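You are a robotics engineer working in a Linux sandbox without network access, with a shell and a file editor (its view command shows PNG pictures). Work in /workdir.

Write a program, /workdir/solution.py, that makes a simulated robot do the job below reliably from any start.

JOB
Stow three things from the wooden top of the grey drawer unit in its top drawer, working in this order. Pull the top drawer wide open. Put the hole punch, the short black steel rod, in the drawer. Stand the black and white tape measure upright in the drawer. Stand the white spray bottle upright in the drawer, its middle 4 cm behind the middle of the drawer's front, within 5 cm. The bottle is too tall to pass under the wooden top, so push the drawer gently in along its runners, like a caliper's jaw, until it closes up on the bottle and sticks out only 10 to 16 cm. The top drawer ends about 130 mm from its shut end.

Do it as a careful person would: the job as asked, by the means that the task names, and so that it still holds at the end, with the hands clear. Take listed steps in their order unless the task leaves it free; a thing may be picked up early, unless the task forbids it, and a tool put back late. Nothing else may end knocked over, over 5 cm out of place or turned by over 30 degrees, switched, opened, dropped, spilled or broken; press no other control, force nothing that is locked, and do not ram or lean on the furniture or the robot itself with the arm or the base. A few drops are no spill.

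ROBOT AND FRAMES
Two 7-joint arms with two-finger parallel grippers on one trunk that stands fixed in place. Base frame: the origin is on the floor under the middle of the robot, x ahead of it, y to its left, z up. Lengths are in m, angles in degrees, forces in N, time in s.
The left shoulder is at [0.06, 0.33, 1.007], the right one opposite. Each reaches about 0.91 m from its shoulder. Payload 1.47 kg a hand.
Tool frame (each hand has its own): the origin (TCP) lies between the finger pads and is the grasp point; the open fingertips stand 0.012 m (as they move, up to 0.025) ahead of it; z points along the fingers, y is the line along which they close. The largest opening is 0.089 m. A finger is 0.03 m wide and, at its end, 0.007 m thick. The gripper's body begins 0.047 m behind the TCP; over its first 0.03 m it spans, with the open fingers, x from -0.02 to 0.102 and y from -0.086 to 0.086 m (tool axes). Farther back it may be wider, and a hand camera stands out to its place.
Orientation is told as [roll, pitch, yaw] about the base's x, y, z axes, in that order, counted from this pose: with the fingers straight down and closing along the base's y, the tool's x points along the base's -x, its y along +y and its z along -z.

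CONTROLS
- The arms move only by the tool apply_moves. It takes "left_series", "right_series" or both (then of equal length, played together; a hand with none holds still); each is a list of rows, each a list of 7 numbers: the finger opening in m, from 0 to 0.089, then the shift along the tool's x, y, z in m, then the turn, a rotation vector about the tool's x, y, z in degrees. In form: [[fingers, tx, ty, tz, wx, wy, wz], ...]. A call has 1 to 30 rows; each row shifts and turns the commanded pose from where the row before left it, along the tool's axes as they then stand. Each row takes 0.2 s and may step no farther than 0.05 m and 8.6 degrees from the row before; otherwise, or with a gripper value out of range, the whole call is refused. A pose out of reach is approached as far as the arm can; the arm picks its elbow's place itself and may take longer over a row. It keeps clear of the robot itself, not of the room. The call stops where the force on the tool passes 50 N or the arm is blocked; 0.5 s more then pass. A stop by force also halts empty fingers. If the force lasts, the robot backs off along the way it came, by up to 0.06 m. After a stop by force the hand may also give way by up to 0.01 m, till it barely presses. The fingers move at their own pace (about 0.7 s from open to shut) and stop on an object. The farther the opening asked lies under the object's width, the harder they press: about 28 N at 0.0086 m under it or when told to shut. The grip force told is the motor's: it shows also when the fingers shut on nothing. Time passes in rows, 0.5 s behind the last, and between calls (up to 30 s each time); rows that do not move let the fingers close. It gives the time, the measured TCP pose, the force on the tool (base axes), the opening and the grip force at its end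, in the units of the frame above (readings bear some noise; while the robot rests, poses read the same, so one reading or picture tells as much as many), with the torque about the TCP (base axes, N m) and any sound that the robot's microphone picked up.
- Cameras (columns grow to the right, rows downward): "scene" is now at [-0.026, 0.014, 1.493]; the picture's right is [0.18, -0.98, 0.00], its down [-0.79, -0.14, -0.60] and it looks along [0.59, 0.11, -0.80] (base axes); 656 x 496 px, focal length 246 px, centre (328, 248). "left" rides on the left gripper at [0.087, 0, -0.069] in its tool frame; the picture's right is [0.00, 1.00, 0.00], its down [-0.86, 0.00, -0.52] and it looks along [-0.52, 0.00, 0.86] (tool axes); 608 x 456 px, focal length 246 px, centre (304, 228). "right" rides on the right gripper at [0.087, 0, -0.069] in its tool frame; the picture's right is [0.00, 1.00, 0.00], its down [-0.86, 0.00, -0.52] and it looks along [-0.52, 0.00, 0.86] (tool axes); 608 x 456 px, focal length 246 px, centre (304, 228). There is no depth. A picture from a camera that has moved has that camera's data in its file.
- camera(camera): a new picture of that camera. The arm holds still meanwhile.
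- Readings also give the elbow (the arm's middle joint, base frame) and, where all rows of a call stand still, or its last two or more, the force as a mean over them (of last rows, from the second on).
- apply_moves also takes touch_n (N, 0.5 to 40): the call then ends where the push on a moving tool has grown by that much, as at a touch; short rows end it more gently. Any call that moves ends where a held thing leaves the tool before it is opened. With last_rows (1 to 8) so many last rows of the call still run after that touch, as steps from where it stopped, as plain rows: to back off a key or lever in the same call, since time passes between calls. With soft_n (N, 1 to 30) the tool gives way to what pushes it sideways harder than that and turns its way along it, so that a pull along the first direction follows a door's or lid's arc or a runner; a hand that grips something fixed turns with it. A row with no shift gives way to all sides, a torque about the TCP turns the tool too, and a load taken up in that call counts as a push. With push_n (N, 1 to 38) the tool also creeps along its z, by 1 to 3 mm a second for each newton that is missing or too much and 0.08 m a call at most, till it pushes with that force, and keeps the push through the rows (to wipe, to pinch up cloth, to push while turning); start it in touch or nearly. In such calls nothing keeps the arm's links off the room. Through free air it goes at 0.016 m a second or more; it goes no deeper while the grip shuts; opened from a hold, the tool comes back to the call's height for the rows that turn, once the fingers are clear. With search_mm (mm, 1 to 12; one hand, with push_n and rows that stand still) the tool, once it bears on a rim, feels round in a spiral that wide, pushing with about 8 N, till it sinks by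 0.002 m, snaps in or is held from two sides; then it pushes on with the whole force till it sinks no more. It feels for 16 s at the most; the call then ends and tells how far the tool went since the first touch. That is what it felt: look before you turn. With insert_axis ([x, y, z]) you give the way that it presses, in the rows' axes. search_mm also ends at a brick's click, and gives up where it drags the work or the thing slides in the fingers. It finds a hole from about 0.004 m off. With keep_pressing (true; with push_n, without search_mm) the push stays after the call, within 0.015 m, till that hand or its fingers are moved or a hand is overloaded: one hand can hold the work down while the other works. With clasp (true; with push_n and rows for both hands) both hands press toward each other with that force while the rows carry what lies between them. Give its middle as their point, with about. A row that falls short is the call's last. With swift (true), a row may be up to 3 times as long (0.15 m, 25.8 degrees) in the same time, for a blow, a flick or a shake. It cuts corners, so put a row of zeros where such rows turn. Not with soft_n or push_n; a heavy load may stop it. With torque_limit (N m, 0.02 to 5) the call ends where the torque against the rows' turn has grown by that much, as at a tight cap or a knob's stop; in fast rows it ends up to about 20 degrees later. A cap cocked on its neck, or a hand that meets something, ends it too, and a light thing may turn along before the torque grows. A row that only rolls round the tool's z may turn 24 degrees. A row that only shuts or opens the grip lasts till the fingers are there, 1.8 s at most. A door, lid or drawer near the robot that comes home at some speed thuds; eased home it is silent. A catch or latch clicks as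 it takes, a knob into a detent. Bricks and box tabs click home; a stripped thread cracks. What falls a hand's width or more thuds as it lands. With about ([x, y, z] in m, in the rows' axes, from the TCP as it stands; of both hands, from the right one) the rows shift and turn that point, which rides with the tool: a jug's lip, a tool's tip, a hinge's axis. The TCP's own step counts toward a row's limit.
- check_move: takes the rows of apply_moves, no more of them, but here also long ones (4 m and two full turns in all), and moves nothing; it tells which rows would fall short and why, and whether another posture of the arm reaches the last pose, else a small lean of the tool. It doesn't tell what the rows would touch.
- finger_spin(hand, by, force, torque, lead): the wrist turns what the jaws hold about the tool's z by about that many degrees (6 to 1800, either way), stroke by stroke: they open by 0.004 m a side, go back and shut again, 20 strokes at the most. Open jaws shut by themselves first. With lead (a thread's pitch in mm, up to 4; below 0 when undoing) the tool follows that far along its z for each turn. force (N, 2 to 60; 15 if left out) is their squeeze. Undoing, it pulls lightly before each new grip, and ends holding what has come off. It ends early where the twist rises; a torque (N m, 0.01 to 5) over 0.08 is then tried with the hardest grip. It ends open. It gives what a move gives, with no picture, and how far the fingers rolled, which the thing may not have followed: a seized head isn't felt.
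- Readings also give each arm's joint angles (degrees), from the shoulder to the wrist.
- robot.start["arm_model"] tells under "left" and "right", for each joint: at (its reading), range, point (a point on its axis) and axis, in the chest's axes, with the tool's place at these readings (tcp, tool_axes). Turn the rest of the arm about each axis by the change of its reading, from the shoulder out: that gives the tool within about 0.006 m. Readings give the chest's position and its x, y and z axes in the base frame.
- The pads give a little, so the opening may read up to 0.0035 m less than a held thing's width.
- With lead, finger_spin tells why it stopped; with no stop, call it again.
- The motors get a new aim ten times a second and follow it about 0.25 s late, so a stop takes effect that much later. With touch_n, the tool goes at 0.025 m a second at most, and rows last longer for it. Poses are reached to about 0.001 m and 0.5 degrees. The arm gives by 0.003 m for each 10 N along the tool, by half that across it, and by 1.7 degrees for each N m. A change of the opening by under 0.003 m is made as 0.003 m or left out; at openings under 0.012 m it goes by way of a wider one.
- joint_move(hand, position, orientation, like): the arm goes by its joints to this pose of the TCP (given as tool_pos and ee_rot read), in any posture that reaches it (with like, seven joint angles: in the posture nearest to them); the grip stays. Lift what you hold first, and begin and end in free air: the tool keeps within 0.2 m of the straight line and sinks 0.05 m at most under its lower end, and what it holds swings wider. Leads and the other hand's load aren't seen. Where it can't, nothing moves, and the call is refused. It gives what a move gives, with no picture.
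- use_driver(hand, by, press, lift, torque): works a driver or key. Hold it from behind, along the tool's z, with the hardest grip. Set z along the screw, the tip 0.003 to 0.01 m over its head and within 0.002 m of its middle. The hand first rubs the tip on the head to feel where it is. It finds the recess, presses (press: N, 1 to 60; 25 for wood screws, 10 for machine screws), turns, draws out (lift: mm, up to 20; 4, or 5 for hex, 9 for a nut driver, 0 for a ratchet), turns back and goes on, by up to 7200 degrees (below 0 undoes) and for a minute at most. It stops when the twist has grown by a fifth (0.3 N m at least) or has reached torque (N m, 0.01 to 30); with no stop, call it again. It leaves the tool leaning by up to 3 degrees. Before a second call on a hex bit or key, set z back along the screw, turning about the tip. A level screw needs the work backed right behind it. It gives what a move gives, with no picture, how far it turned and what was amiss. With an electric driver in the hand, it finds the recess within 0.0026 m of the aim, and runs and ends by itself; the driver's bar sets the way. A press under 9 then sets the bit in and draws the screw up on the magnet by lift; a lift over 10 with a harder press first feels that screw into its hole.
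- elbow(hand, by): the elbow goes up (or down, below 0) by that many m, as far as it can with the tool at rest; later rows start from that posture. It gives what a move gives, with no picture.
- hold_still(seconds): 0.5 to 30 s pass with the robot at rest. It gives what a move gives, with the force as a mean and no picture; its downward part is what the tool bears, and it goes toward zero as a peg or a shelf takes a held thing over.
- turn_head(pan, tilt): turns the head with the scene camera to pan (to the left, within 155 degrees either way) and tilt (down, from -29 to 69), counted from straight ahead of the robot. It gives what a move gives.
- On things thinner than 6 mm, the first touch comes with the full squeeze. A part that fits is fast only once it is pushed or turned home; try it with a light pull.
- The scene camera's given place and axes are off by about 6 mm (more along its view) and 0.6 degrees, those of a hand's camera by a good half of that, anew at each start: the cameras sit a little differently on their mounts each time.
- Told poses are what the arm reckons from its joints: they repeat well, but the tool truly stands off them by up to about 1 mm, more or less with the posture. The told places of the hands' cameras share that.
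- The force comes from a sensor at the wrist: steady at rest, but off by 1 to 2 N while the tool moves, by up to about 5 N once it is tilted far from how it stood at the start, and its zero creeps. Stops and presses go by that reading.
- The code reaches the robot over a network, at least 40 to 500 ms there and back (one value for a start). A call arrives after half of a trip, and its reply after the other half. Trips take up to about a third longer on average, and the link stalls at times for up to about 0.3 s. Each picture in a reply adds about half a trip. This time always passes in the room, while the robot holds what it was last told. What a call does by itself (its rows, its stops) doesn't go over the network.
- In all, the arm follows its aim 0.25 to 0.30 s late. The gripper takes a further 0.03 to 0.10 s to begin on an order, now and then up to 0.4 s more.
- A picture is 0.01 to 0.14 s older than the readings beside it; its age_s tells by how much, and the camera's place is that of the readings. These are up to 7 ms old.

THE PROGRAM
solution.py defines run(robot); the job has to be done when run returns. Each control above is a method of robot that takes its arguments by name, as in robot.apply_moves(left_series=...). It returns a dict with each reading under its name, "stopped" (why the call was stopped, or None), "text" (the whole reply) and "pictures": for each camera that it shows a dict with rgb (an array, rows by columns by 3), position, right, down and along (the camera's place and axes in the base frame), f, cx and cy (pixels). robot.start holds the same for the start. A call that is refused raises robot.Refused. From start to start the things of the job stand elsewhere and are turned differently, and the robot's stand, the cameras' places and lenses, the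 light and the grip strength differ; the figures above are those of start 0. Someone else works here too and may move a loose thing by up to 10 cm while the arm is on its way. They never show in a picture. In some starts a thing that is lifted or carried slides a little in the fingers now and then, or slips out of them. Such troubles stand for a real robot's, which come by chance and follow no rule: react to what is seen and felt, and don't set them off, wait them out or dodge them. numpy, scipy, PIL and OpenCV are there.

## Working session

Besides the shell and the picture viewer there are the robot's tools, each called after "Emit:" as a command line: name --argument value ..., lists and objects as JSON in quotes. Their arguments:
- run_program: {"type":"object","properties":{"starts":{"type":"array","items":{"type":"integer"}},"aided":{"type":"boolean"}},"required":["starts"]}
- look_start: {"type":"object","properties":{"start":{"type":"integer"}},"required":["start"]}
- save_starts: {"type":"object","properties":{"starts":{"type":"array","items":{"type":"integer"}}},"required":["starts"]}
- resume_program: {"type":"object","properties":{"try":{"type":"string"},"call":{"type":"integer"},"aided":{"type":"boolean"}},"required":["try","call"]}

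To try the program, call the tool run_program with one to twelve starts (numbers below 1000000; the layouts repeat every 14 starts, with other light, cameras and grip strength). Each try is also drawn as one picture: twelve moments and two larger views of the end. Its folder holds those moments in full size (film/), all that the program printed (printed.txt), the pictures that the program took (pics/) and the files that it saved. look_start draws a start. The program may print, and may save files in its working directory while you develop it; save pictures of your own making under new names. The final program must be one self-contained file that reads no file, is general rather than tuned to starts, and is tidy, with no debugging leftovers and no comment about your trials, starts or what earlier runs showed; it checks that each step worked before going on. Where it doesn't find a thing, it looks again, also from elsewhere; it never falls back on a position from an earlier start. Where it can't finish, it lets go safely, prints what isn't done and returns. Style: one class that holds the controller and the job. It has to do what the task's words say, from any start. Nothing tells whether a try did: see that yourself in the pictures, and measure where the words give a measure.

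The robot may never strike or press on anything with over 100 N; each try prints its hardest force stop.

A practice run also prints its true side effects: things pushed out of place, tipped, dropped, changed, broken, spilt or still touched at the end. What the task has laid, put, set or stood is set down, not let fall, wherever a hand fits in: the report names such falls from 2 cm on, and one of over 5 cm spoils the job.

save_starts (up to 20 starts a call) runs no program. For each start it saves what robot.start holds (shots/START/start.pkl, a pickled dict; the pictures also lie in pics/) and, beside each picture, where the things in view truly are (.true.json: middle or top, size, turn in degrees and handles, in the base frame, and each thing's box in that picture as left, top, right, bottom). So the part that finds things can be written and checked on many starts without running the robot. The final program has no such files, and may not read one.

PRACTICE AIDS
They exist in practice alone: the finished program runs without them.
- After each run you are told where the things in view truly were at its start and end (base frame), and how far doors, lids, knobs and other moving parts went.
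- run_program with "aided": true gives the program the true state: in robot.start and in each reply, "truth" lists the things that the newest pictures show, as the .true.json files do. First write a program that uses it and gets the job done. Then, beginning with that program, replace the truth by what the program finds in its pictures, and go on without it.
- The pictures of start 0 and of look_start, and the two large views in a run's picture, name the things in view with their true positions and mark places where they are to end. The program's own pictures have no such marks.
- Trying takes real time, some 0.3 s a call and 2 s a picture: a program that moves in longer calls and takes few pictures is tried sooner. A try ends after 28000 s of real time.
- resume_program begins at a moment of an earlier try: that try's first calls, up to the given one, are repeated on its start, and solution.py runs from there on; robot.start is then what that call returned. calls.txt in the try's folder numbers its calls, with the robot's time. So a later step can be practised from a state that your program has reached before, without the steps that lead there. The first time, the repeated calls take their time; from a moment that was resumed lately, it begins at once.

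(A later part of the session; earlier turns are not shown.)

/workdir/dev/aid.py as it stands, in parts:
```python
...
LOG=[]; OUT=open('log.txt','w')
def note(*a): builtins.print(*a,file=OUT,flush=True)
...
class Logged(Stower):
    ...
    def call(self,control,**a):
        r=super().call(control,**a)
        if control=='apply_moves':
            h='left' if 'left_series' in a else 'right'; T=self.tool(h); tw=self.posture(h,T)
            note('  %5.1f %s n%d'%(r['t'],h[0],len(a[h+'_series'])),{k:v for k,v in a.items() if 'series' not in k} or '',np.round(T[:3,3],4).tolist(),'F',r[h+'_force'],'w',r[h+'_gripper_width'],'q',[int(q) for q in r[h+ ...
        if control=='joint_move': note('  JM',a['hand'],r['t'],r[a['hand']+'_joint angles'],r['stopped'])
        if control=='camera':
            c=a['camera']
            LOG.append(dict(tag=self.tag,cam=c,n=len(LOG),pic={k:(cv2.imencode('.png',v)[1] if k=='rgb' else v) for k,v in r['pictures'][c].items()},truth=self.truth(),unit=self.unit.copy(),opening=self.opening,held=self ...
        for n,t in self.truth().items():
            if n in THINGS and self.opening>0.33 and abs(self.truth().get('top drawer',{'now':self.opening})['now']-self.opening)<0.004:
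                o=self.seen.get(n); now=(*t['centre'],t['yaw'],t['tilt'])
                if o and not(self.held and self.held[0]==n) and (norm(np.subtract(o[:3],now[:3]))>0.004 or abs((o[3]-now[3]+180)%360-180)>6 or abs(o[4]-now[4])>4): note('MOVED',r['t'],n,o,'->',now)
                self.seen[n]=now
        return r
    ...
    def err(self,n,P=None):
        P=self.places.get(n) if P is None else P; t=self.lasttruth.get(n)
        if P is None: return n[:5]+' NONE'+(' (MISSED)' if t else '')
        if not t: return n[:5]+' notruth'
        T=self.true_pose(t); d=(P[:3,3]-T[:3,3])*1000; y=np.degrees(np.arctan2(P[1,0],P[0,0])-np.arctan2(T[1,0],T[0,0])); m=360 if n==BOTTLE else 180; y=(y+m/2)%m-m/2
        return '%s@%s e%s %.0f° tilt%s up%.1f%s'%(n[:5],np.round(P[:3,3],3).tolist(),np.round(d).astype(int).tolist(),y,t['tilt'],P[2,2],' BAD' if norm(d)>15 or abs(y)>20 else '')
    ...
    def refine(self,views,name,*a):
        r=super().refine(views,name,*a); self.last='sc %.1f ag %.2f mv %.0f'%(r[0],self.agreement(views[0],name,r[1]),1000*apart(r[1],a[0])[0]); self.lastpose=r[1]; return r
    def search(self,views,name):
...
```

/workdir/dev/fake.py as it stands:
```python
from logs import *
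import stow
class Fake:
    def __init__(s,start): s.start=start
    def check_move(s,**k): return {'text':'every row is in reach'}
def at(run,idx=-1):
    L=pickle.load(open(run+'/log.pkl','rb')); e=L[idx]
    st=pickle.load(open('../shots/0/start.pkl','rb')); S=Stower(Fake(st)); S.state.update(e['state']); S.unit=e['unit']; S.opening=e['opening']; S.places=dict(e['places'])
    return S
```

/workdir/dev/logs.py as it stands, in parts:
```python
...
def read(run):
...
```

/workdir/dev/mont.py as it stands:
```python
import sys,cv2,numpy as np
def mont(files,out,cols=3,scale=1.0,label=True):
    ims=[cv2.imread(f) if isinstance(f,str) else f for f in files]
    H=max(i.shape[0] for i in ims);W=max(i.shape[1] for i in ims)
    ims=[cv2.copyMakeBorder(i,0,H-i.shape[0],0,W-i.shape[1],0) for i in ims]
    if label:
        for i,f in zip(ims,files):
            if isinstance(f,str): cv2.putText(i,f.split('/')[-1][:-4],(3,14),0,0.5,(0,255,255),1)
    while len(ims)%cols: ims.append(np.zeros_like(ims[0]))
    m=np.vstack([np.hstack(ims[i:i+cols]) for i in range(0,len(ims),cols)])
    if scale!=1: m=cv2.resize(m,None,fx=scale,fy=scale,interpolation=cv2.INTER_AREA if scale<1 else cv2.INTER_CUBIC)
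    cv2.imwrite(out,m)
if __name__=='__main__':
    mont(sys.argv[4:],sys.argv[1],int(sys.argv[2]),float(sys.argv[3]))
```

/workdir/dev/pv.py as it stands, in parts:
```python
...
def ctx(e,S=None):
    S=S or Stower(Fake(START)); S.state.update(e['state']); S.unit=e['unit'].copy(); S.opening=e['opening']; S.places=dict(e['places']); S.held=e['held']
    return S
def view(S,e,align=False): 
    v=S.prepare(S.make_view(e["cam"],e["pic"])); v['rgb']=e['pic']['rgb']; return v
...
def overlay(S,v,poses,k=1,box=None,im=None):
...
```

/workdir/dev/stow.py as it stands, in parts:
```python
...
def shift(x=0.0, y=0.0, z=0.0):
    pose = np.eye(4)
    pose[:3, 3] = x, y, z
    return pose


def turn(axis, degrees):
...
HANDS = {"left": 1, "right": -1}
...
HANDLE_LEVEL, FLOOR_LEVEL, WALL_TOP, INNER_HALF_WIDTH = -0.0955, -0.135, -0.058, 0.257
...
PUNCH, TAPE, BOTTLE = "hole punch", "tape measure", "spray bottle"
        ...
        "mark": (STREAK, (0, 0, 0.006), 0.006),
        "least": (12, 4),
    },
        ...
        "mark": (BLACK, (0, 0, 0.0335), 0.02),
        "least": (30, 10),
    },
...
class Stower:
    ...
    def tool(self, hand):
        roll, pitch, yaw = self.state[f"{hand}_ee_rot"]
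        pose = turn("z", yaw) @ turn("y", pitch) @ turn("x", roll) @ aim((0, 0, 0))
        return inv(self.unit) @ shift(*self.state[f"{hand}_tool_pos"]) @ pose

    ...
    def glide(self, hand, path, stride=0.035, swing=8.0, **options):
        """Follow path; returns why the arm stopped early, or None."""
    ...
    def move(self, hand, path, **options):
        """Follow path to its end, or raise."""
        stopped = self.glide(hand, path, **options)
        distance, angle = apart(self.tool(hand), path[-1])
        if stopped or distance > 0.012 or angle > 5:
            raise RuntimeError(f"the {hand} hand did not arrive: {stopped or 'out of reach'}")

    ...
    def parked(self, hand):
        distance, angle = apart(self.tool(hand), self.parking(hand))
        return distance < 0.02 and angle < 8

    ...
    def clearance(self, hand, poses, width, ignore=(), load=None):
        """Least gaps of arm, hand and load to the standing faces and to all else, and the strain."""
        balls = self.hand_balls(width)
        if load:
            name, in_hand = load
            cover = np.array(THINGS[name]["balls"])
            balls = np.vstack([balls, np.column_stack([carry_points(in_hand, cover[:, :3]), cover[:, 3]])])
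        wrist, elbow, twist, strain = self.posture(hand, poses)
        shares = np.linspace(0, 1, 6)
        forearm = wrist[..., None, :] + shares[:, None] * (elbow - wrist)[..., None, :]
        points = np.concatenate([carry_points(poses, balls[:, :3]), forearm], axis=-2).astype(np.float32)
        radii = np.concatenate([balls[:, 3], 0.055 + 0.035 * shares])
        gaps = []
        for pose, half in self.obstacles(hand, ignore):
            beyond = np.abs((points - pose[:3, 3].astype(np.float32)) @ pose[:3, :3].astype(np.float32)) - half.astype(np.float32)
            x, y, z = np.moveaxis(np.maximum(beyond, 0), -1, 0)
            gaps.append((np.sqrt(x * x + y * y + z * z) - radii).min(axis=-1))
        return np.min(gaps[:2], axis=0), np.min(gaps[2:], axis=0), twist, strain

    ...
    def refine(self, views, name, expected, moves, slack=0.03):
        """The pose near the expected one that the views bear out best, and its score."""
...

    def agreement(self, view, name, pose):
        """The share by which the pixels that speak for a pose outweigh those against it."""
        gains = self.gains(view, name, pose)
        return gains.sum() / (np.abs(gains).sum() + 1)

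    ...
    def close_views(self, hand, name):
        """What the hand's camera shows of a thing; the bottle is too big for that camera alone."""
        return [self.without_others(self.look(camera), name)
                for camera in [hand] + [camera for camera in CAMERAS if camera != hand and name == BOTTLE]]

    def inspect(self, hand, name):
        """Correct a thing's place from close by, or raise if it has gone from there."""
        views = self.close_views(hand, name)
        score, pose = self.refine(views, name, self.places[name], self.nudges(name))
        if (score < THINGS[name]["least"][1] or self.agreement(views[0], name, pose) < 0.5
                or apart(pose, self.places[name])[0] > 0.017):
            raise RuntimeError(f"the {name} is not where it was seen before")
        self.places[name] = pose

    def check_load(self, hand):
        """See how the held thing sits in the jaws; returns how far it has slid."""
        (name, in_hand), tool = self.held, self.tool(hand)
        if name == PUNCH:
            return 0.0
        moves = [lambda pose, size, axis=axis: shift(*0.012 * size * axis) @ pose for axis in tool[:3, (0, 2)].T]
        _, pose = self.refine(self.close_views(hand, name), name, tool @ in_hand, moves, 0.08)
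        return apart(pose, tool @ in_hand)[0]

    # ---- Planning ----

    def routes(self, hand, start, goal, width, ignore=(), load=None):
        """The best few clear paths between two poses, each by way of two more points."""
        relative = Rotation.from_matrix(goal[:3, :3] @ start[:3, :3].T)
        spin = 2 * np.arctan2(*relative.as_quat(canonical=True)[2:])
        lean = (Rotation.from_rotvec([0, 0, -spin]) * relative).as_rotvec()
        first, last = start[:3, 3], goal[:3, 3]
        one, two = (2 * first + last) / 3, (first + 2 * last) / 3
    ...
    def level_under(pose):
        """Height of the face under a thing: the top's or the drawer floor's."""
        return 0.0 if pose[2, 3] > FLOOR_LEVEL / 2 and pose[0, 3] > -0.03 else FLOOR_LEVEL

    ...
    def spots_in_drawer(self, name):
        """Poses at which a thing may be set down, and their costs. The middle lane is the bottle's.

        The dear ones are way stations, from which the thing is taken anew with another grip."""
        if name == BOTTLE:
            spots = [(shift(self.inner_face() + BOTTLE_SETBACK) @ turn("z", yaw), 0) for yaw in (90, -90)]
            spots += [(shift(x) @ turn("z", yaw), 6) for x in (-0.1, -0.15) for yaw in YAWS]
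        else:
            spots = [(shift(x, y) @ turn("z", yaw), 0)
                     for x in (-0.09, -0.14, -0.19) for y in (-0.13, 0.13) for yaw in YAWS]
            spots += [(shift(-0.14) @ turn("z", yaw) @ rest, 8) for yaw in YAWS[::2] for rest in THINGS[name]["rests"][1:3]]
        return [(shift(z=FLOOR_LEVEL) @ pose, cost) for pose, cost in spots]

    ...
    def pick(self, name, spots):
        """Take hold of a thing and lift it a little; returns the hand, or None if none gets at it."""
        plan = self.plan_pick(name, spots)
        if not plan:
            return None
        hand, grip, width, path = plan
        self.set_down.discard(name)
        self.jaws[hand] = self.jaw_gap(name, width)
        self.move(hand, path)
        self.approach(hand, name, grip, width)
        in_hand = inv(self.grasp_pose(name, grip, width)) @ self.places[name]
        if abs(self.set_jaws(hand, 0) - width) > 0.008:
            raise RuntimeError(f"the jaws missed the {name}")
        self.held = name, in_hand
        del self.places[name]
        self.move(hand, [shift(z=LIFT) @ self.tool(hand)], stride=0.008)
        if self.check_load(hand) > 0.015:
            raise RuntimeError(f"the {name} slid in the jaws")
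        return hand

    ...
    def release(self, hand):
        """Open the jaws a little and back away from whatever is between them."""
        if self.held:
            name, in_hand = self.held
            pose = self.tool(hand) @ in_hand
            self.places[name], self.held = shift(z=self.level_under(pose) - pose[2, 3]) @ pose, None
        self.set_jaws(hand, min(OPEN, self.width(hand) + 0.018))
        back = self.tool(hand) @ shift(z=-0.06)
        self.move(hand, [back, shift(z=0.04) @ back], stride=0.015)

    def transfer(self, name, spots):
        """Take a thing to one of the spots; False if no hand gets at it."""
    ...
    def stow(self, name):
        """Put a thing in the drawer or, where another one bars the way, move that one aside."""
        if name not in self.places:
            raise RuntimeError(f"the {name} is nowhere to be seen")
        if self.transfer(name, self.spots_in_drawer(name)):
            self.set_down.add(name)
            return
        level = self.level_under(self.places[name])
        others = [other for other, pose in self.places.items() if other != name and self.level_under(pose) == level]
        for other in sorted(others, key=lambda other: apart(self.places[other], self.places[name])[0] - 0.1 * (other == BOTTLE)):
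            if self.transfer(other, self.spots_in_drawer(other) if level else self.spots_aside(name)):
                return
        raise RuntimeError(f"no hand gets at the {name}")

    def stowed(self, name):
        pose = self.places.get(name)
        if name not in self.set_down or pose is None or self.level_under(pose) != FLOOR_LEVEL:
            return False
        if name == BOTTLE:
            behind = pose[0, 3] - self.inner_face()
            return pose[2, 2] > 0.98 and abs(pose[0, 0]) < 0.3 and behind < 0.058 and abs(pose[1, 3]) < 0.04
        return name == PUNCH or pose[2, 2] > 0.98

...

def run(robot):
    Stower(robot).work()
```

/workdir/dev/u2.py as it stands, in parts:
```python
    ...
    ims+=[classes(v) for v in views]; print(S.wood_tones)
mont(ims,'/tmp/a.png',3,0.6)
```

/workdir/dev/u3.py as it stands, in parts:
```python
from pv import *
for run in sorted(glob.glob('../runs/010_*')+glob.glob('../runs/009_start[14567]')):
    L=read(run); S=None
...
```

View /workdir/runs/013_start11/film.png

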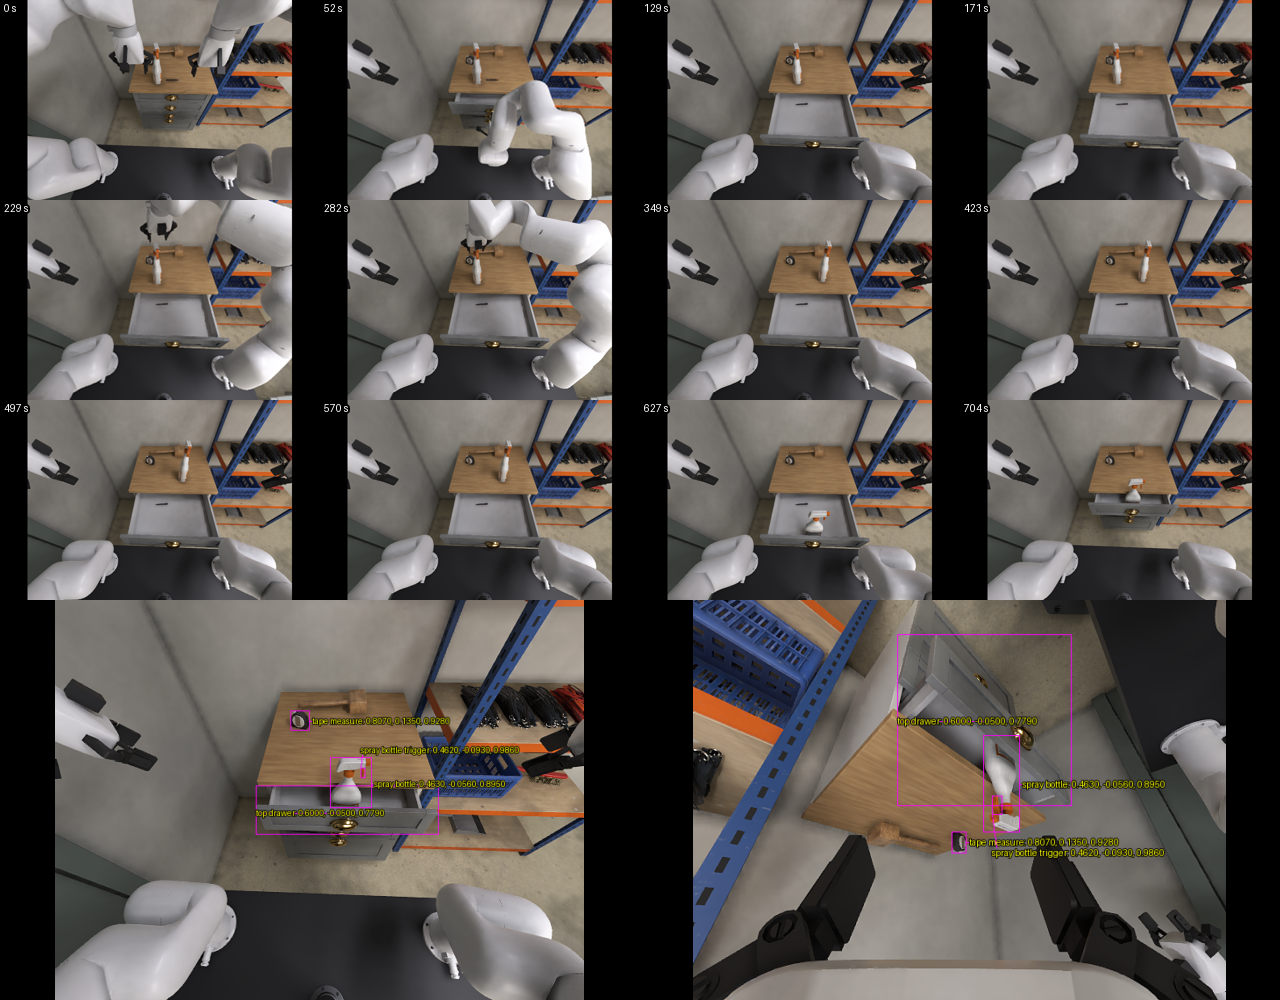

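```bash
cd /workdir/runs; awk '/PLAN spray/{f=1} f' 013_start0/log.txt | head -24 | cut -c1-200; echo; awk '/PLAN spray/{f=1} f' 013_start12/log.txt | head -22 | cut -c1-200; cd ../dev; cat > p1.py <<'EOF'
from pv import *
L=read('../runs/'+sys.argv[1]); ims=[]
for k in map(int,sys.argv[2:]):
    e=L[k]; S=ctx(e); v=view(S,e); P=dict(S.places)
    if S.held: P[S.held[0]]=S.tool([h for h in HANDS if not S.parked(h)][0])@S.held[1]
    im=overlay(S,v,P); im[v['hidden']]=im[v['hidden']]*0.75+[50,0,0]; cv2.putText(im,str(k),(3,14),0,0.5,(0,255,255),1); ims.append(im)
mont(ims,'/tmp/a.png',min(3,len(ims)))
EOF
python3 p1.py 013_start0 28 29 30 31 32 33
```

```text
PLAN spray bottle left z [0.09, -0.76, -0.64] x [-0.07, 0.64, -0.77] [-0.004, 0.0, 0.252] 0.027 cpu 0.7
  171.2 l n15  [0.1286, 0.3016, 0.318] F [1.6, 0.2, -0.7] w 0.0721 q [-7, 31, -9, 47, 56, 102, 93] st 1.0 
INSPECT 24 spray@[0.136, 0.229, 0.0] e[2, -1, 0] 0° tilt0 up1.0 sc 425.0 ag 0.75 mv 1 before [3, 0, 0] -2° tilt0 up1.0
  174.2 l n3  [0.1315, 0.2645, 0.282] F [1.5, 0.0, -0.7] w 0.0721 q [-1, 25, -9, 62, 54, 92, 90] st 0.1 
INSPECT 27 spray@[0.136, 0.229, 0.0] e[2, -1, 0] 0° tilt0 up1.0 sc 433.2 ag 0.66 mv 0 before [2, -1, 0] 0° tilt0 up1.0
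  176.2 l n2  [0.1316, 0.2627, 0.285] F [1.5, 0.3, -1.0] w 0.0721 q [-1, 25, -9, 62, 54, 92, 91] st 0.2 
  179.0 l n11 {'touch_n': 3.0} [0.1368, 0.2249, 0.2517] F [1.5, 0.3, -0.6] w 0.0721 q [3, 24, -8, 69, 53, 84, 89] st 0.0 
INSPECT 30 spray@[0.136, 0.229, 0.0] e[2, -1, 0] 0° tilt0 up1.0 sc 409.0 ag 0.57 mv 0 before [2, -1, 0] 0° tilt0 up1.0
  181.8 l n2  [0.1366, 0.2251, 0.2516] F [1.0, 0.3, -0.6] w 0.0241 q [3, 24, -8, 69, 53, 84, 89] st 0.0 
  183.3 l n4  [0.1373, 0.2252, 0.2762] F [1.9, 0.1, -7.9] w 0.0241 q [2, 25, -8, 64, 53, 87, 92] st 0.0 
LOAD 33 spray@[0.137, 0.224, 0.023] e[-1, 8, 1] 0° tilt7 up1.0 sc 375.2 ag 0.74 mv 7 nominal [-2, 14, 2] 0° tilt7 up1.0
  188.9 l n18  [-0.0708, -0.0032, 0.2766] F [1.5, 0.4, -8.9] w 0.0241 q [22, -4, 6, 104, 50, 62, 100] st 0.0 
  190.8 l n6  [-0.0704, -0.0035, 0.1728] F [1.4, 0.3, -8.6] w 0.0241 q [22, -1, 7, 116, 57, 51, 87] st 0.0 
  193.9 l n15 {'touch_n': 2.5} [-0.0706, -0.0029, 0.1245] F [1.4, 0.4, -7.2] w 0.0241 q [23, 0, 7, 120, 62, 47, 81] st 0.0 stopped in row 12 (left hand): TOUCH
  198.9 l n18  [-0.2959, -0.0047, 0.1435] F [1.6, 0.5, -8.9] w 0.0241 q [33, -37, 20, 151, 71, 41, 96] st 1.0 
  200.8 l n7 {'touch_n': 2.5} [-0.296, -0.0034, 0.1245] F [1.1, 0.6, -6.6] w 0.0241 q [33, -35, 21, 153, 74, 39, 92] st 1.2 stopped in row 6 (left hand): TOUCH
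  202.1 l n2  [-0.2963, -0.0043, 0.1247] F [1.8, 0.3, -1.0] w 0.0415 q [33, -35, 21, 153, 74, 38, 92] st 1.2 
MOVED 202.1 spray bottle (0.242, -0.064, 0.9, 90.0, 7) -> (0.241, -0.094, 0.895, 78.0, 0)
  204.2 l n7  [-0.2963, 0.0421, 0.2035] F [1.6, 0.5, -0.9] w 0.0415 q [29, -48, 12, 150, 59, 54, 104] st 0.6 
  208.8 l n18  [-0.2395, 0.429, 0.3045] F [0.6, 0.5, 0.6] w 0.0881 q [1, -52, -18, 123, 8, 92, 124] st 0.0 
SURVEY 36 open 0.3950/0.3945 hole @[-0.09, 0.129, -0.135] e[0, 6, 0] 2° tilt88 up1.0 | tape @[-0.089, -0.131, -0.135] e[0, -1, -1] 0° tilt1 up1.0 | spray@[-0.296, -0.042, -0.135] e[2, 0, 0] -0° tilt0 
PLAN spray bottle left z [0.0, 0.0, -1.0] x [-0.22, -0.98, 0.0] [0.0, 0.0, 0.252] 0.027 cpu 1.2
  220.7 l n30  [-0.2859, 0.0357, 0.2296] F [0.1, 0.7, -0.4] w 0.0721 q [66, -11, -4, 102, 0, 93, -1] st 0.0 
  222.7 l n6  [-0.2956, -0.0422, 0.2145] F [0.1, 0.5, 0.0] w 0.0721 q [69, -3, -2, 96, 0, 86, -35] st 0.0 

PLAN spray bottle left z [-0.02, -0.64, -0.77] x [0.02, 0.77, -0.64] [-0.003, 0.0, 0.252] 0.027 cpu 0.9
  201.4 l n18  [0.1237, 0.2103, 0.3281] F [0.0, 0.7, 1.6] w 0.0719 q [6, 23, -10, 53, 45, 102, 95] st 0.8 
INSPECT 24 spray@[0.12, 0.148, 0.0] e[0, -2, 0] -0° tilt0 up1.0 sc 538.9 ag 0.79 mv 2 before [2, -2, 0] -0° tilt0 up1.0
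  204.8 l n3  [0.1198, 0.1765, 0.2912] F [-0.3, 1.3, 1.9] w 0.0719 q [11, 19, -9, 66, 43, 93, 93] st 0.0 
INSPECT 27 spray@[0.12, 0.148, 0.0] e[0, -2, 0] 1° tilt0 up1.0 sc 528.2 ag 0.72 mv 0 before [0, -2, 0] -0° tilt0 up1.0
  208.1 l n2  [0.1204, 0.1768, 0.289] F [-0.2, 0.6, 1.4] w 0.0719 q [11, 18, -10, 68, 43, 91, 94] st 0.0 
  211.0 l n10 {'touch_n': 3.0} [0.1206, 0.1441, 0.2534] F [-0.3, 0.6, 1.9] w 0.0719 q [15, 17, -8, 75, 42, 83, 93] st 0.0 
INSPECT 30 spray@[0.12, 0.148, 0.0] e[0, -2, 0] 1° tilt0 up1.0 sc 466.2 ag 0.53 mv 0 before [0, -2, 0] 1° tilt0 up1.0
  215.0 l n2  [0.1206, 0.1439, 0.2538] F [-0.6, -0.2, 3.1] w 0.0239 q [15, 16, -8, 75, 42, 83, 93] st 0.0 
  216.8 l n4  [0.1205, 0.1443, 0.278] F [-0.9, 0.4, -6.0] w 0.0239 q [14, 18, -8, 70, 42, 87, 96] st 0.0 
LOAD 33 spray@[0.119, 0.146, 0.022] e[-1, -1, -1] -0° tilt2 up1.0 sc 446.0 ag 0.62 mv 5 nominal [-1, 1, 3] -0° tilt2 up1.0
  223.9 l n18  [-0.0699, -0.0036, 0.2767] F [-0.3, 0.7, -6.5] w 0.0239 q [29, -9, 4, 105, 37, 63, 113] st 0.0 
  226.0 l n6  [-0.0692, -0.004, 0.1721] F [-0.6, 0.6, -6.2] w 0.0239 q [29, -8, 6, 120, 43, 50, 102] st 0.0 
  229.4 l n15 {'touch_n': 2.5} [-0.0695, -0.0037, 0.1224] F [0.1, 0.2, -4.2] w 0.0239 q [30, -6, 6, 125, 48, 44, 96] st 0.0 stopped in row 12 (left hand): TOUCH
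  233.4 l n14  [-0.2456, -0.0034, 0.1421] F [-0.1, 0.5, -6.2] w 0.0239 q [36, -34, 18, 147, 51, 42, 111] st 0.3 
  235.5 l n7 {'touch_n': 2.5} [-0.2452, -0.0032, 0.1227] F [-0.4, 0.7, -4.8] w 0.0239 q [37, -32, 18, 149, 54, 39, 109] st 0.5 stopped in row 6 (left hand): TOUCH
  237.0 l n2  [-0.2452, -0.0044, 0.1231] F [-0.3, 0.6, 1.8] w 0.0415 q [37, -32, 18, 149, 54, 39, 109] st 0.5 
MOVED 237.0 spray bottle (0.244, -0.056, 0.897, 90.0, 3) -> (0.244, -0.069, 0.895, 86.0, 0)
  239.4 l n7  [-0.2444, 0.0349, 0.2092] F [-0.1, 0.5, 1.8] w 0.0415 q [32, -42, 12, 142, 44, 56, 116] st 0.0 
  244.5 l n18  [-0.1903, 0.4289, 0.305] F [-0.1, -0.3, 0.7] w 0.088 q [6, -54, -19, 123, 6, 91, 128] st 0.0 
SURVEY 36 open 0.3451/0.3441 hole @[-0.093, -0.124, -0.135] e[-3, 5, 0] 2° tilt88 up1.0 | tape @[-0.139, 0.13, -0.135] e[7, 0, 0] -0° tilt1 up1.0 | spray@[-0.244, -0.017, -0.135] e[2, 0, 0] 0° tilt0 u
  257.1 r n30  [-0.2647, 0.1026, 0.1904] F [-0.5, 0.0, -0.2] w 0.0657 q [72, -11, -4, 109, -1, 81, -22] st 0.0 
```

View /tmp/a.png

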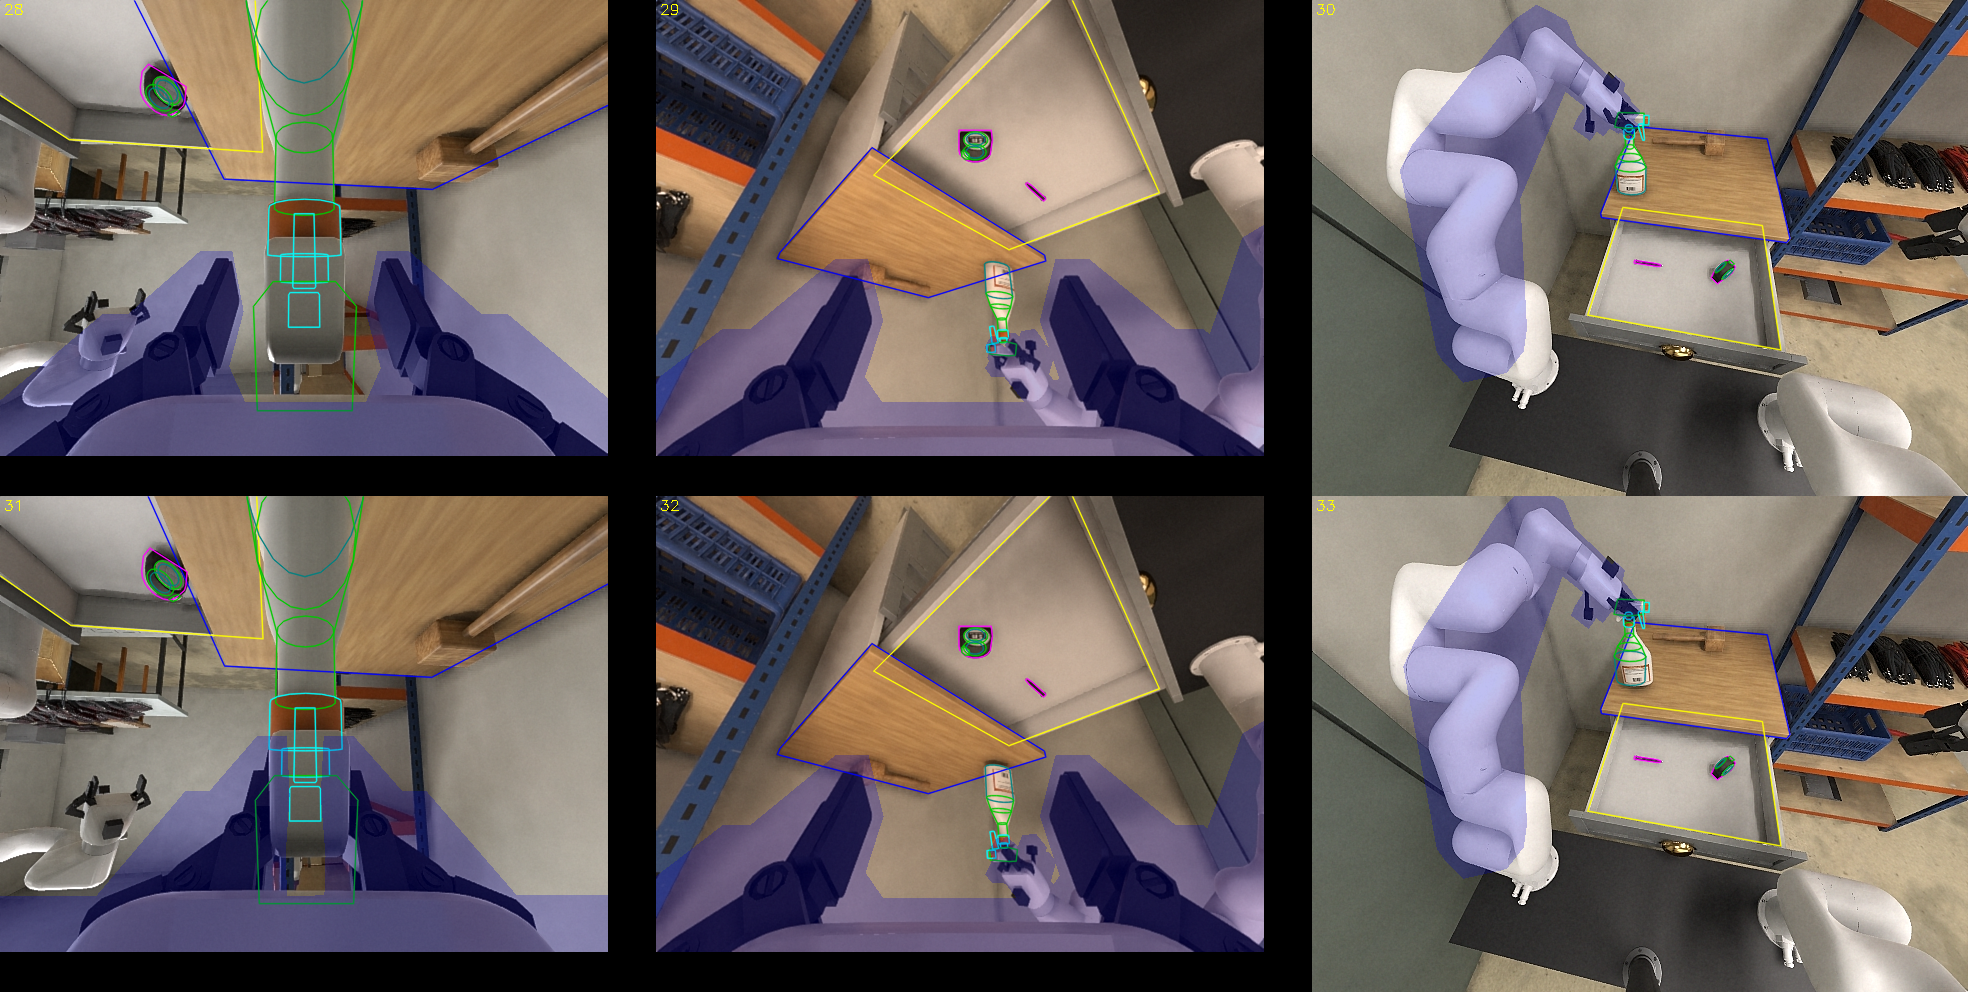

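```bash
cd /workdir/dev; python3 - <<'EOF'
s=open('stow.py').read()
def rep(a,b,n=1):
    global s
    assert s.count(a)==n,(a,s.count(a))
    s=s.replace(a,b)
rep('''    def agreement(self, view, name, pose):
        """The share by which the pixels that speak for a pose outweigh those against it."""
        gains = self.gains(view, name, pose)
''','''    def agreement(self, views, name, pose):
        """The share by which the pixels that speak for a pose outweigh those against it."""
        gains = np.concatenate([self.gains(view, name, pose).ravel() for view in views])
''')
rep('self.agreement(views[0], name, pose) < 0.5','self.agreement(views, name, pose) < 0.4')
rep('"least": (12, 4)','"least": (12, 2.5)')
rep('"least": (30, 10)','"least": (30, 5)')
a=s.index('    def check_load(self'); b=s.index('    # ---- Planning')
s=s[:a]+'''    def check_hang(self, hand):
        """See how the bottle hangs in the jaws, and raise if it has slid too far to be carried."""
        tool = self.tool(hand)
        expected = tool @ self.held[1]
        moves = [lambda pose, size, axis=axis: shift(*0.012 * size * axis) @ pose for axis in tool[:3, (0, 2)].T]
        moves.append(lambda pose, size: tool @ turn("y", 4 * size) @ inv(tool) @ pose)
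        _, pose = self.refine(self.close_views(hand, BOTTLE), BOTTLE, expected, moves, 0.12)
        if expected[2, 3] - pose[2, 3] > 0.015:
            raise RuntimeError(f"the {BOTTLE} slid in the jaws")

'''+s[b:]
rep('''        if self.check_load(hand) > 0.015:
            raise RuntimeError(f"the {name} slid in the jaws")
''','''        if name == BOTTLE:
            self.check_hang(hand)
''')
rep('''        self.move(hand, [back, shift(z=0.04) @ back], stride=0.015)
''','''        self.glide(hand, [back, shift(z=0.04) @ back], 0.015)
''')
rep('''        if self.transfer(name, self.spots_in_drawer(name)):
            self.set_down.add(name)
            return
''','''        if self.transfer(name, self.spots_in_drawer(name)) or self.in_place(name):
            self.set_down.add(name)
            return
''')
rep('''    def stowed(self, name):
        pose = self.places.get(name)
        if name not in self.set_down or pose is None or self.level_under(pose) != FLOOR_LEVEL:
            return False
''','''    def stowed(self, name):
        return name in self.set_down and self.in_place(name)

    def in_place(self, name):
        pose = self.places.get(name)
        if pose is None or self.level_under(pose) != FLOOR_LEVEL:
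            return False
''')
rep('''        name, in_hand = load
        targets, cost = map(np.array, zip(*spots))
        rest = targets @ inv(in_hand)
        entry = rest.copy()
        drop = self.level_under(start @ in_hand) - self.level_under(targets[0])
        if name == BOTTLE and drop:
            entry[:, 0, 3] += (-0.07 - targets[:, 0, 3]) * (cost == 0)
''','''        name, in_hand = load
        drop = self.level_under(start @ in_hand) - self.level_under(spots[0][0])
        ways = [(spot, spot, cost) for spot, cost in spots]
        if name == BOTTLE and drop:
            ways = [(shift(x - spot[0, 3]) @ spot, spot, extra) for spot, cost in spots if not cost
                    for x, extra in ((-0.07, 0), (-0.14, 2))] + [way for way in ways if way[2]]
        entry, rest, cost = map(np.array, zip(*ways))
        entry, rest = entry @ inv(in_hand), rest @ inv(in_hand)
''')
open('stow.py','w').write(s)
s=open('aid.py').read()
rep('self.agreement(views[0],name,r[1])','self.agreement(views,name,r[1])')
a=s.index('    def check_load'); b=s.index('def run(robot)')
s=s[:a]+'''    def check_hang(self,hand):
        self.tag='LOAD'; self.lasttruth={}; n,ih=self.held
        try: super().check_hang(hand)
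        finally: note('LOAD',len(LOG)-1,self.err(n,self.lastpose),'seen tilt %.1f'%np.degrees(np.arcsin((inv(self.tool(hand)@ih)@self.lastpose)[0,2])),self.last,'nominal',self.err(n,self.tool(hand)@ih).split(' e')[-1])
'''+s[b:]
rep("""'F',r[h+'_force'],""","""'F',r[h+'_force'],'M',r[h+'_wrist_torque'],""")
open('aid.py','w').write(s)
EOF
cat stow.py aid.py > ../solution.py; python3 -c "import ast;ast.parse(open('../solution.py').read())"
```

```text
(no output)
```

Emit:
run_program --starts '[0,1,2,3,4,5,6,7,8,9,11,13]' --aided true

```text
start 0: the program ran to its end; ended at 252 s after 134 calls; force stops 0; side effects: none; picture: runs/014_start0/film.png
truly, at the start (base frame, m): top drawer middle [0.775, -0.05, 0.779], slid to 0.0 (shut 0.0, open 0.475); hole punch middle [0.648, -0.053, 0.901], turned 180.0 degrees; tape measure middle [0.794, -0.032, 0.928], turned 16.0 degrees; spray bottle middle [0.674, 0.178, 1.03], turned 98.0 degrees; spray bottle trigger middle [0.68, 0.142, 1.12], turned to -0.0 degrees (shut 0.0, open 20.0)
truly, at the end (base frame, m): top drawer middle [0.648, -0.05, 0.779], slid to 0.1272 (shut 0.0, open 0.475); spray bottle middle [0.512, -0.082, 0.895], turned 85.0 degrees; spray bottle trigger middle [0.509, -0.119, 0.986], turned to -0.0 degrees (shut 0.0, open 20.0)
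truly, parts that move: top drawer slides from 0 (shut) to 475 (open) mm: 0 at the start, 0 to 395.5 on the way, 127.2 at the end; spray bottle trigger turns from 0 (shut) to 20 (open) degrees: -0 at the start, -0 to -0 on the way, -0 at the end; second drawer slides from 0 (shut) to 475 (open) mm: 0 at the start, 0 to 0 on the way, 0 at the end; third drawer slides from 0 (shut) to 475 (open) mm: 0 at the start, 0 to 0 on the way, 0 at the end
The job is done.

start 1: the program ran to its end; ended at 248 s after 137 calls; force stops 0; side effects: none; picture: runs/014_start1/film.png
truly, at the start (base frame, m): top drawer middle [0.725, -0.05, 0.779], slid to 0.0 (shut 0.0, open 0.475); hole punch middle [0.598, -0.053, 0.901], turned 180.0 degrees; tape measure middle [0.806, -0.082, 0.928], turned -74.0 degrees; spray bottle middle [0.656, 0.121, 1.03], turned -46.0 degrees; spray bottle trigger middle [0.631, 0.147, 1.12], turned to -0.0 degrees (shut 0.0, open 20.0)
truly, at the end (base frame, m): top drawer middle [0.601, -0.05, 0.779], slid to 0.1242 (shut 0.0, open 0.475); spray bottle middle [0.463, -0.048, 0.895], turned -89.0 degrees
truly, parts that move: top drawer slides from 0 (shut) to 475 (open) mm: 0 at the start, 0 to 344 on the way, 124.2 at the end; spray bottle trigger turns from 0 (shut) to 20 (open) degrees: -0 at the start, -0 to -0 on the way, -0 at the end; second drawer slides from 0 (shut) to 475 (open) mm: 0 at the start, 0 to 0 on the way, 0 at the end; third drawer slides from 0 (shut) to 475 (open) mm: 0 at the start, 0 to 0 on the way, 0 at the end
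The job is done.

start 2: the program ran to its end; ended at 647 s after 433 calls; force stops 0; side effects: none; picture: runs/014_start2/film.png
truly, at the start (base frame, m): top drawer middle [0.775, 0.0, 0.779], slid to 0.0 (shut 0.0, open 0.475); hole punch middle [0.648, -0.003, 0.901], turned 180.0 degrees; tape measure middle [0.792, -0.072, 0.928], turned 158.0 degrees; spray bottle middle [0.716, 0.136, 1.03], turned -93.0 degrees; spray bottle trigger middle [0.718, 0.173, 1.12], turned to -0.0 degrees (shut 0.0, open 20.0)
truly, at the end (base frame, m): top drawer middle [0.652, 0.0, 0.779], slid to 0.1235 (shut 0.0, open 0.475); spray bottle middle [0.511, -0.003, 0.895], turned 84.0 degrees
truly, parts that move: top drawer slides from 0 (shut) to 475 (open) mm: 0 at the start, 0 to 395.3 on the way, 123.5 at the end; spray bottle trigger turns from 0 (shut) to 20 (open) degrees: -0 at the start, -0 to -0 on the way, -0 at the end; second drawer slides from 0 (shut) to 475 (open) mm: 0 at the start, 0 to 0 on the way, 0 at the end; third drawer slides from 0 (shut) to 475 (open) mm: 0 at the start, 0 to 0 on the way, 0 at the end
Trouble: the right hand did not arrive: stopped in row 18 (right hand): the held thing left the tool; the commanded pose is now the measured one.
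Trouble: the jaws missed the spray bottle.
Trouble: the jaws missed the spray bottle.
Trouble: the left hand did not arrive: out of reach.
Trouble: the jaws missed the spray bottle.
Trouble: the jaws missed the spray bottle.
Trouble: the jaws missed the spray bottle.
Trouble: the jaws missed the spray bottle.
Trouble: the jaws missed the spray bottle.
Trouble: the left hand did not arrive: out of reach.
The job is done.

start 3: the program ran to its end; ended at 263 s after 135 calls; force stops 0; side effects: none; picture: runs/014_start3/film.png
truly, at the start (base frame, m): top drawer middle [0.725, -0.05, 0.779], slid to 0.0 (shut 0.0, open 0.475); hole punch middle [0.598, -0.053, 0.901], turned 180.0 degrees; tape measure middle [0.819, -0.09, 0.928], turned 170.0 degrees; spray bottle middle [0.638, 0.154, 1.03], turned -84.0 degrees; spray bottle trigger middle [0.634, 0.191, 1.12], turned to -0.0 degrees (shut 0.0, open 20.0)
truly, at the end (base frame, m): top drawer middle [0.599, -0.05, 0.779], slid to 0.1259 (shut 0.0, open 0.475); spray bottle middle [0.463, -0.078, 0.895], turned 89.0 degrees; spray bottle trigger middle [0.462, -0.115, 0.986], turned to -0.0 degrees (shut 0.0, open 20.0)
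truly, parts that move: top drawer slides from 0 (shut) to 475 (open) mm: 0 at the start, 0 to 345 on the way, 125.9 at the end; spray bottle trigger turns from 0 (shut) to 20 (open) degrees: -0 at the start, -0 to -0 on the way, -0 at the end; second drawer slides from 0 (shut) to 475 (open) mm: 0 at the start, 0 to 0 on the way, 0 at the end; third drawer slides from 0 (shut) to 475 (open) mm: 0 at the start, 0 to 0 on the way, 0 at the end
The job is done.

start 4: the program ran to its end; ended at 301 s after 162 calls; force stops 0; side effects: none; picture: runs/014_start4/film.png
truly, at the start (base frame, m): top drawer middle [0.775, 0.0, 0.779], slid to 0.0 (shut 0.0, open 0.475); hole punch middle [0.648, -0.003, 0.901], turned 180.0 degrees; tape measure middle [0.838, 0.003, 0.928], turned -134.0 degrees; spray bottle middle [0.66, 0.21, 1.03], turned 38.0 degrees; spray bottle trigger middle [0.631, 0.187, 1.12], turned to -0.0 degrees (shut 0.0, open 20.0)
truly, at the end (base frame, m): top drawer middle [0.654, 0.0, 0.779], slid to 0.1216 (shut 0.0, open 0.475); spray bottle middle [0.513, 0.005, 0.895], turned -90.0 degrees
truly, parts that move: top drawer slides from 0 (shut) to 475 (open) mm: 0 at the start, 0 to 394.6 on the way, 121.6 at the end; spray bottle trigger turns from 0 (shut) to 20 (open) degrees: -0 at the start, -0 to -0 on the way, -0 at the end; second drawer slides from 0 (shut) to 475 (open) mm: 0 at the start, 0 to 0 on the way, 0 at the end; third drawer slides from 0 (shut) to 475 (open) mm: 0 at the start, 0 to 0 on the way, 0 at the end
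Trouble: the hole punch slipped from the jaws.
The job is done.

start 5: the program ran to its end; ended at 276 s after 137 calls; force stops 0; side effects: none; picture: runs/014_start5/film.png
truly, at the start (base frame, m): top drawer middle [0.725, -0.05, 0.779], slid to 0.0 (shut 0.0, open 0.475); hole punch middle [0.598, -0.053, 0.901], turned 180.0 degrees; tape measure middle [0.739, -0.13, 0.928], turned 1.0 degrees; spray bottle middle [0.634, 0.178, 1.03], turned 66.0 degrees; spray bottle trigger middle [0.619, 0.144, 1.12], turned to -0.0 degrees (shut 0.0, open 20.0)
truly, at the end (base frame, m): top drawer middle [0.602, -0.05, 0.779], slid to 0.1235 (shut 0.0, open 0.475); spray bottle middle [0.463, -0.053, 0.895], turned -90.0 degrees
truly, parts that move: top drawer slides from 0 (shut) to 475 (open) mm: 0 at the start, 0 to 344.3 on the way, 123.5 at the end; spray bottle trigger turns from 0 (shut) to 20 (open) degrees: -0 at the start, -0 to -0 on the way, -0 at the end; second drawer slides from 0 (shut) to 475 (open) mm: 0 at the start, 0 to 0 on the way, 0 at the end; third drawer slides from 0 (shut) to 475 (open) mm: 0 at the start, 0 to 0 on the way, 0 at the end
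The job is done.

start 6: the program ran to its end; ended at 309 s after 171 calls; force stops 0; side effects: none; picture: runs/014_start6/film.png
truly, at the start (base frame, m): top drawer middle [0.775, -0.05, 0.779], slid to 0.0 (shut 0.0, open 0.475); hole punch middle [0.648, -0.053, 0.901], turned 180.0 degrees; tape measure middle [0.77, -0.068, 0.928], turned 19.0 degrees; spray bottle middle [0.677, 0.182, 1.03], turned 158.0 degrees
truly, at the end (base frame, m): top drawer middle [0.65, -0.05, 0.779], slid to 0.1253 (shut 0.0, open 0.475); spray bottle middle [0.512, -0.058, 0.895], turned 90.0 degrees; spray bottle trigger middle [0.512, -0.095, 0.986], turned to -0.0 degrees (shut 0.0, open 20.0)
truly, parts that move: top drawer slides from 0 (shut) to 475 (open) mm: 0 at the start, 0 to 393.9 on the way, 125.3 at the end; second drawer slides from 0 (shut) to 475 (open) mm: 0 at the start, 0 to 0 on the way, 0 at the end; third drawer slides from 0 (shut) to 475 (open) mm: 0 at the start, 0 to 0 on the way, 0 at the end; spray bottle trigger turns from 0 (shut) to 20 (open) degrees: -0 at the start, -0 to -0 on the way, -0 at the end
The job is done.

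start 7: the program ran to its end; ended at 312 s after 165 calls; force stops 0; side effects: none; picture: runs/014_start7/film.png
truly, at the start (base frame, m): top drawer middle [0.775, -0.05, 0.779], slid to 0.0 (shut 0.0, open 0.475); hole punch middle [0.648, -0.053, 0.901], turned 180.0 degrees; tape measure middle [0.728, 0.033, 0.928], turned -18.0 degrees; spray bottle middle [0.699, 0.209, 1.03], turned 126.0 degrees; spray bottle trigger middle [0.72, 0.179, 1.12], turned to -0.0 degrees (shut 0.0, open 20.0)
truly, at the end (base frame, m): top drawer middle [0.652, -0.05, 0.779], slid to 0.1234 (shut 0.0, open 0.475); spray bottle middle [0.512, -0.056, 0.895], turned 90.0 degrees; spray bottle trigger middle [0.512, -0.093, 0.986], turned to -0.0 degrees (shut 0.0, open 20.0)
truly, parts that move: top drawer slides from 0 (shut) to 475 (open) mm: 0 at the start, 0 to 394.6 on the way, 123.4 at the end; spray bottle trigger turns from 0 (shut) to 20 (open) degrees: -0 at the start, -0 to -0 on the way, -0 at the end; second drawer slides from 0 (shut) to 475 (open) mm: 0 at the start, 0 to 0 on the way, 0 at the end; third drawer slides from 0 (shut) to 475 (open) mm: 0 at the start, 0 to 0 on the way, 0 at the end
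Trouble: the left hand did not arrive: stopped in row 17 (left hand): the held thing left the tool; the commanded pose is now the measured one.
The job is done.

start 8: the program ran to its end; ended at 273 s after 140 calls; force stops 0; side effects: none; picture: runs/014_start8/film.png
truly, at the start (base frame, m): top drawer middle [0.775, -0.1, 0.779], slid to 0.0 (shut 0.0, open 0.475); hole punch middle [0.648, -0.103, 0.901], turned 180.0 degrees; tape measure middle [0.68, -0.246, 0.928], turned 107.0 degrees; spray bottle middle [0.737, -0.039, 1.03], turned 97.0 degrees; spray bottle trigger middle [0.741, -0.075, 1.12], turned to -0.0 degrees (shut 0.0, open 20.0)
truly, at the end (base frame, m): top drawer middle [0.65, -0.1, 0.779], slid to 0.1256 (shut 0.0, open 0.475); spray bottle middle [0.512, -0.099, 0.895], turned 97.0 degrees; spray bottle trigger middle [0.516, -0.135, 0.986], turned to -0.0 degrees (shut 0.0, open 20.0)
truly, parts that move: top drawer slides from 0 (shut) to 475 (open) mm: 0 at the start, 0 to 393.9 on the way, 125.6 at the end; spray bottle trigger turns from 0 (shut) to 20 (open) degrees: -0 at the start, -0 to -0 on the way, -0 at the end; second drawer slides from 0 (shut) to 475 (open) mm: 0 at the start, 0 to 0 on the way, 0 at the end; third drawer slides from 0 (shut) to 475 (open) mm: 0 at the start, 0 to 0 on the way, 0 at the end
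The job is done.

start 9: the program ran to its end; ended at 276 s after 141 calls; force stops 0; side effects: none; picture: runs/014_start9/film.png
truly, at the start (base frame, m): top drawer middle [0.775, 0.0, 0.779], slid to 0.0 (shut 0.0, open 0.475); hole punch middle [0.648, -0.003, 0.901], turned 180.0 degrees; tape measure middle [0.69, -0.151, 0.928], turned 123.0 degrees; spray bottle middle [0.742, 0.247, 1.03], turned 42.0 degrees; spray bottle trigger middle [0.715, 0.223, 1.12], turned to -0.0 degrees (shut 0.0, open 20.0)
truly, at the end (base frame, m): top drawer middle [0.651, 0.0, 0.779], slid to 0.124 (shut 0.0, open 0.475); spray bottle middle [0.513, 0.005, 0.895], turned -90.0 degrees
truly, parts that move: top drawer slides from 0 (shut) to 475 (open) mm: 0 at the start, 0 to 394.2 on the way, 124 at the end; spray bottle trigger turns from 0 (shut) to 20 (open) degrees: -0 at the start, -0 to -0 on the way, -0 at the end; second drawer slides from 0 (shut) to 475 (open) mm: 0 at the start, 0 to 0 on the way, 0 at the end; third drawer slides from 0 (shut) to 475 (open) mm: 0 at the start, 0 to 0 on the way, 0 at the end
The job is done.

start 11: the program ran to its end; ended at 1184 s after 610 calls; force stops 0; side effects: spray tipped; picture: runs/014_start11/film.png
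truly, at the start (base frame, m): top drawer middle [0.725, -0.05, 0.779], slid to 0.0 (shut 0.0, open 0.475); hole punch middle [0.598, -0.053, 0.901], turned 180.0 degrees; tape measure middle [0.803, 0.131, 0.928], turned 70.0 degrees; spray bottle middle [0.601, 0.061, 1.03], turned 12.0 degrees; spray bottle trigger middle [0.565, 0.053, 1.12], turned to -0.0 degrees (shut 0.0, open 20.0)
truly, at the end (base frame, m): top drawer middle [0.381, -0.05, 0.779], slid to 0.3442 (shut 0.0, open 0.475); hole punch middle [0.402, 0.077, 0.767], turned 166.0 degrees; top drawer inside top [0.447, -0.05, 0.76], turned -90.0 degrees; tape measure middle [0.4, -0.184, 0.794], turned 75.0 degrees; spray bottle middle [0.405, 0.104, 0.822], turned 4.0 degrees; spray bottle trigger middle [0.362, 0.188, 0.845], turned to -0.0 degrees (shut 0.0, open 20.0)
truly, parts that move: top drawer slides from 0 (shut) to 475 (open) mm: 0 at the start, 0 to 344.2 on the way, 344.2 at the end; spray bottle trigger turns from 0 (shut) to 20 (open) degrees: -0 at the start, -0 to -0 on the way, -0 at the end; second drawer slides from 0 (shut) to 475 (open) mm: 0 at the start, 0 to 0 on the way, 0 at the end; third drawer slides from 0 (shut) to 475 (open) mm: 0 at the start, 0 to 0 on the way, 0 at the end
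Trouble: the right hand did not arrive: stopped in row 4 (right hand): the held thing left the tool; the commanded pose is now the measured one.
Trouble: the right hand did not arrive: stopped in row 4 (right hand): the held thing left the tool; the commanded pose is now the measured one.
Trouble: the right hand did not arrive: stopped in row 6 (right hand): the held thing left the tool; the commanded pose is now the measured one.
Not done: stow the tape measure; stow the spray bottle; push the drawer up to the bottle.

start 13: the program ran to its end; ended at 268 s after 140 calls; force stops 0; side effects: none; picture: runs/014_start13/film.png
truly, at the start (base frame, m): top drawer middle [0.775, -0.05, 0.779], slid to 0.0 (shut 0.0, open 0.475); hole punch middle [0.648, -0.053, 0.901], turned 180.0 degrees; tape measure middle [0.727, -0.139, 0.928], turned -97.0 degrees; spray bottle middle [0.681, 0.1, 1.03], turned -146.0 degrees; spray bottle trigger middle [0.711, 0.121, 1.12], turned to -0.0 degrees (shut 0.0, open 20.0)
truly, at the end (base frame, m): top drawer middle [0.652, -0.05, 0.779], slid to 0.1232 (shut 0.0, open 0.475); spray bottle middle [0.513, -0.06, 0.895], turned 88.0 degrees; spray bottle trigger middle [0.511, -0.096, 0.986], turned to -0.0 degrees (shut 0.0, open 20.0)
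truly, parts that move: top drawer slides from 0 (shut) to 475 (open) mm: 0 at the start, 0 to 393.9 on the way, 123.2 at the end; spray bottle trigger turns from 0 (shut) to 20 (open) degrees: -0 at the start, -0 to -0 on the way, -0 at the end; second drawer slides from 0 (shut) to 475 (open) mm: 0 at the start, 0 to 0 on the way, 0 at the end; third drawer slides from 0 (shut) to 475 (open) mm: 0 at the start, 0 to 0 on the way, 0 at the end
The job is done.
```

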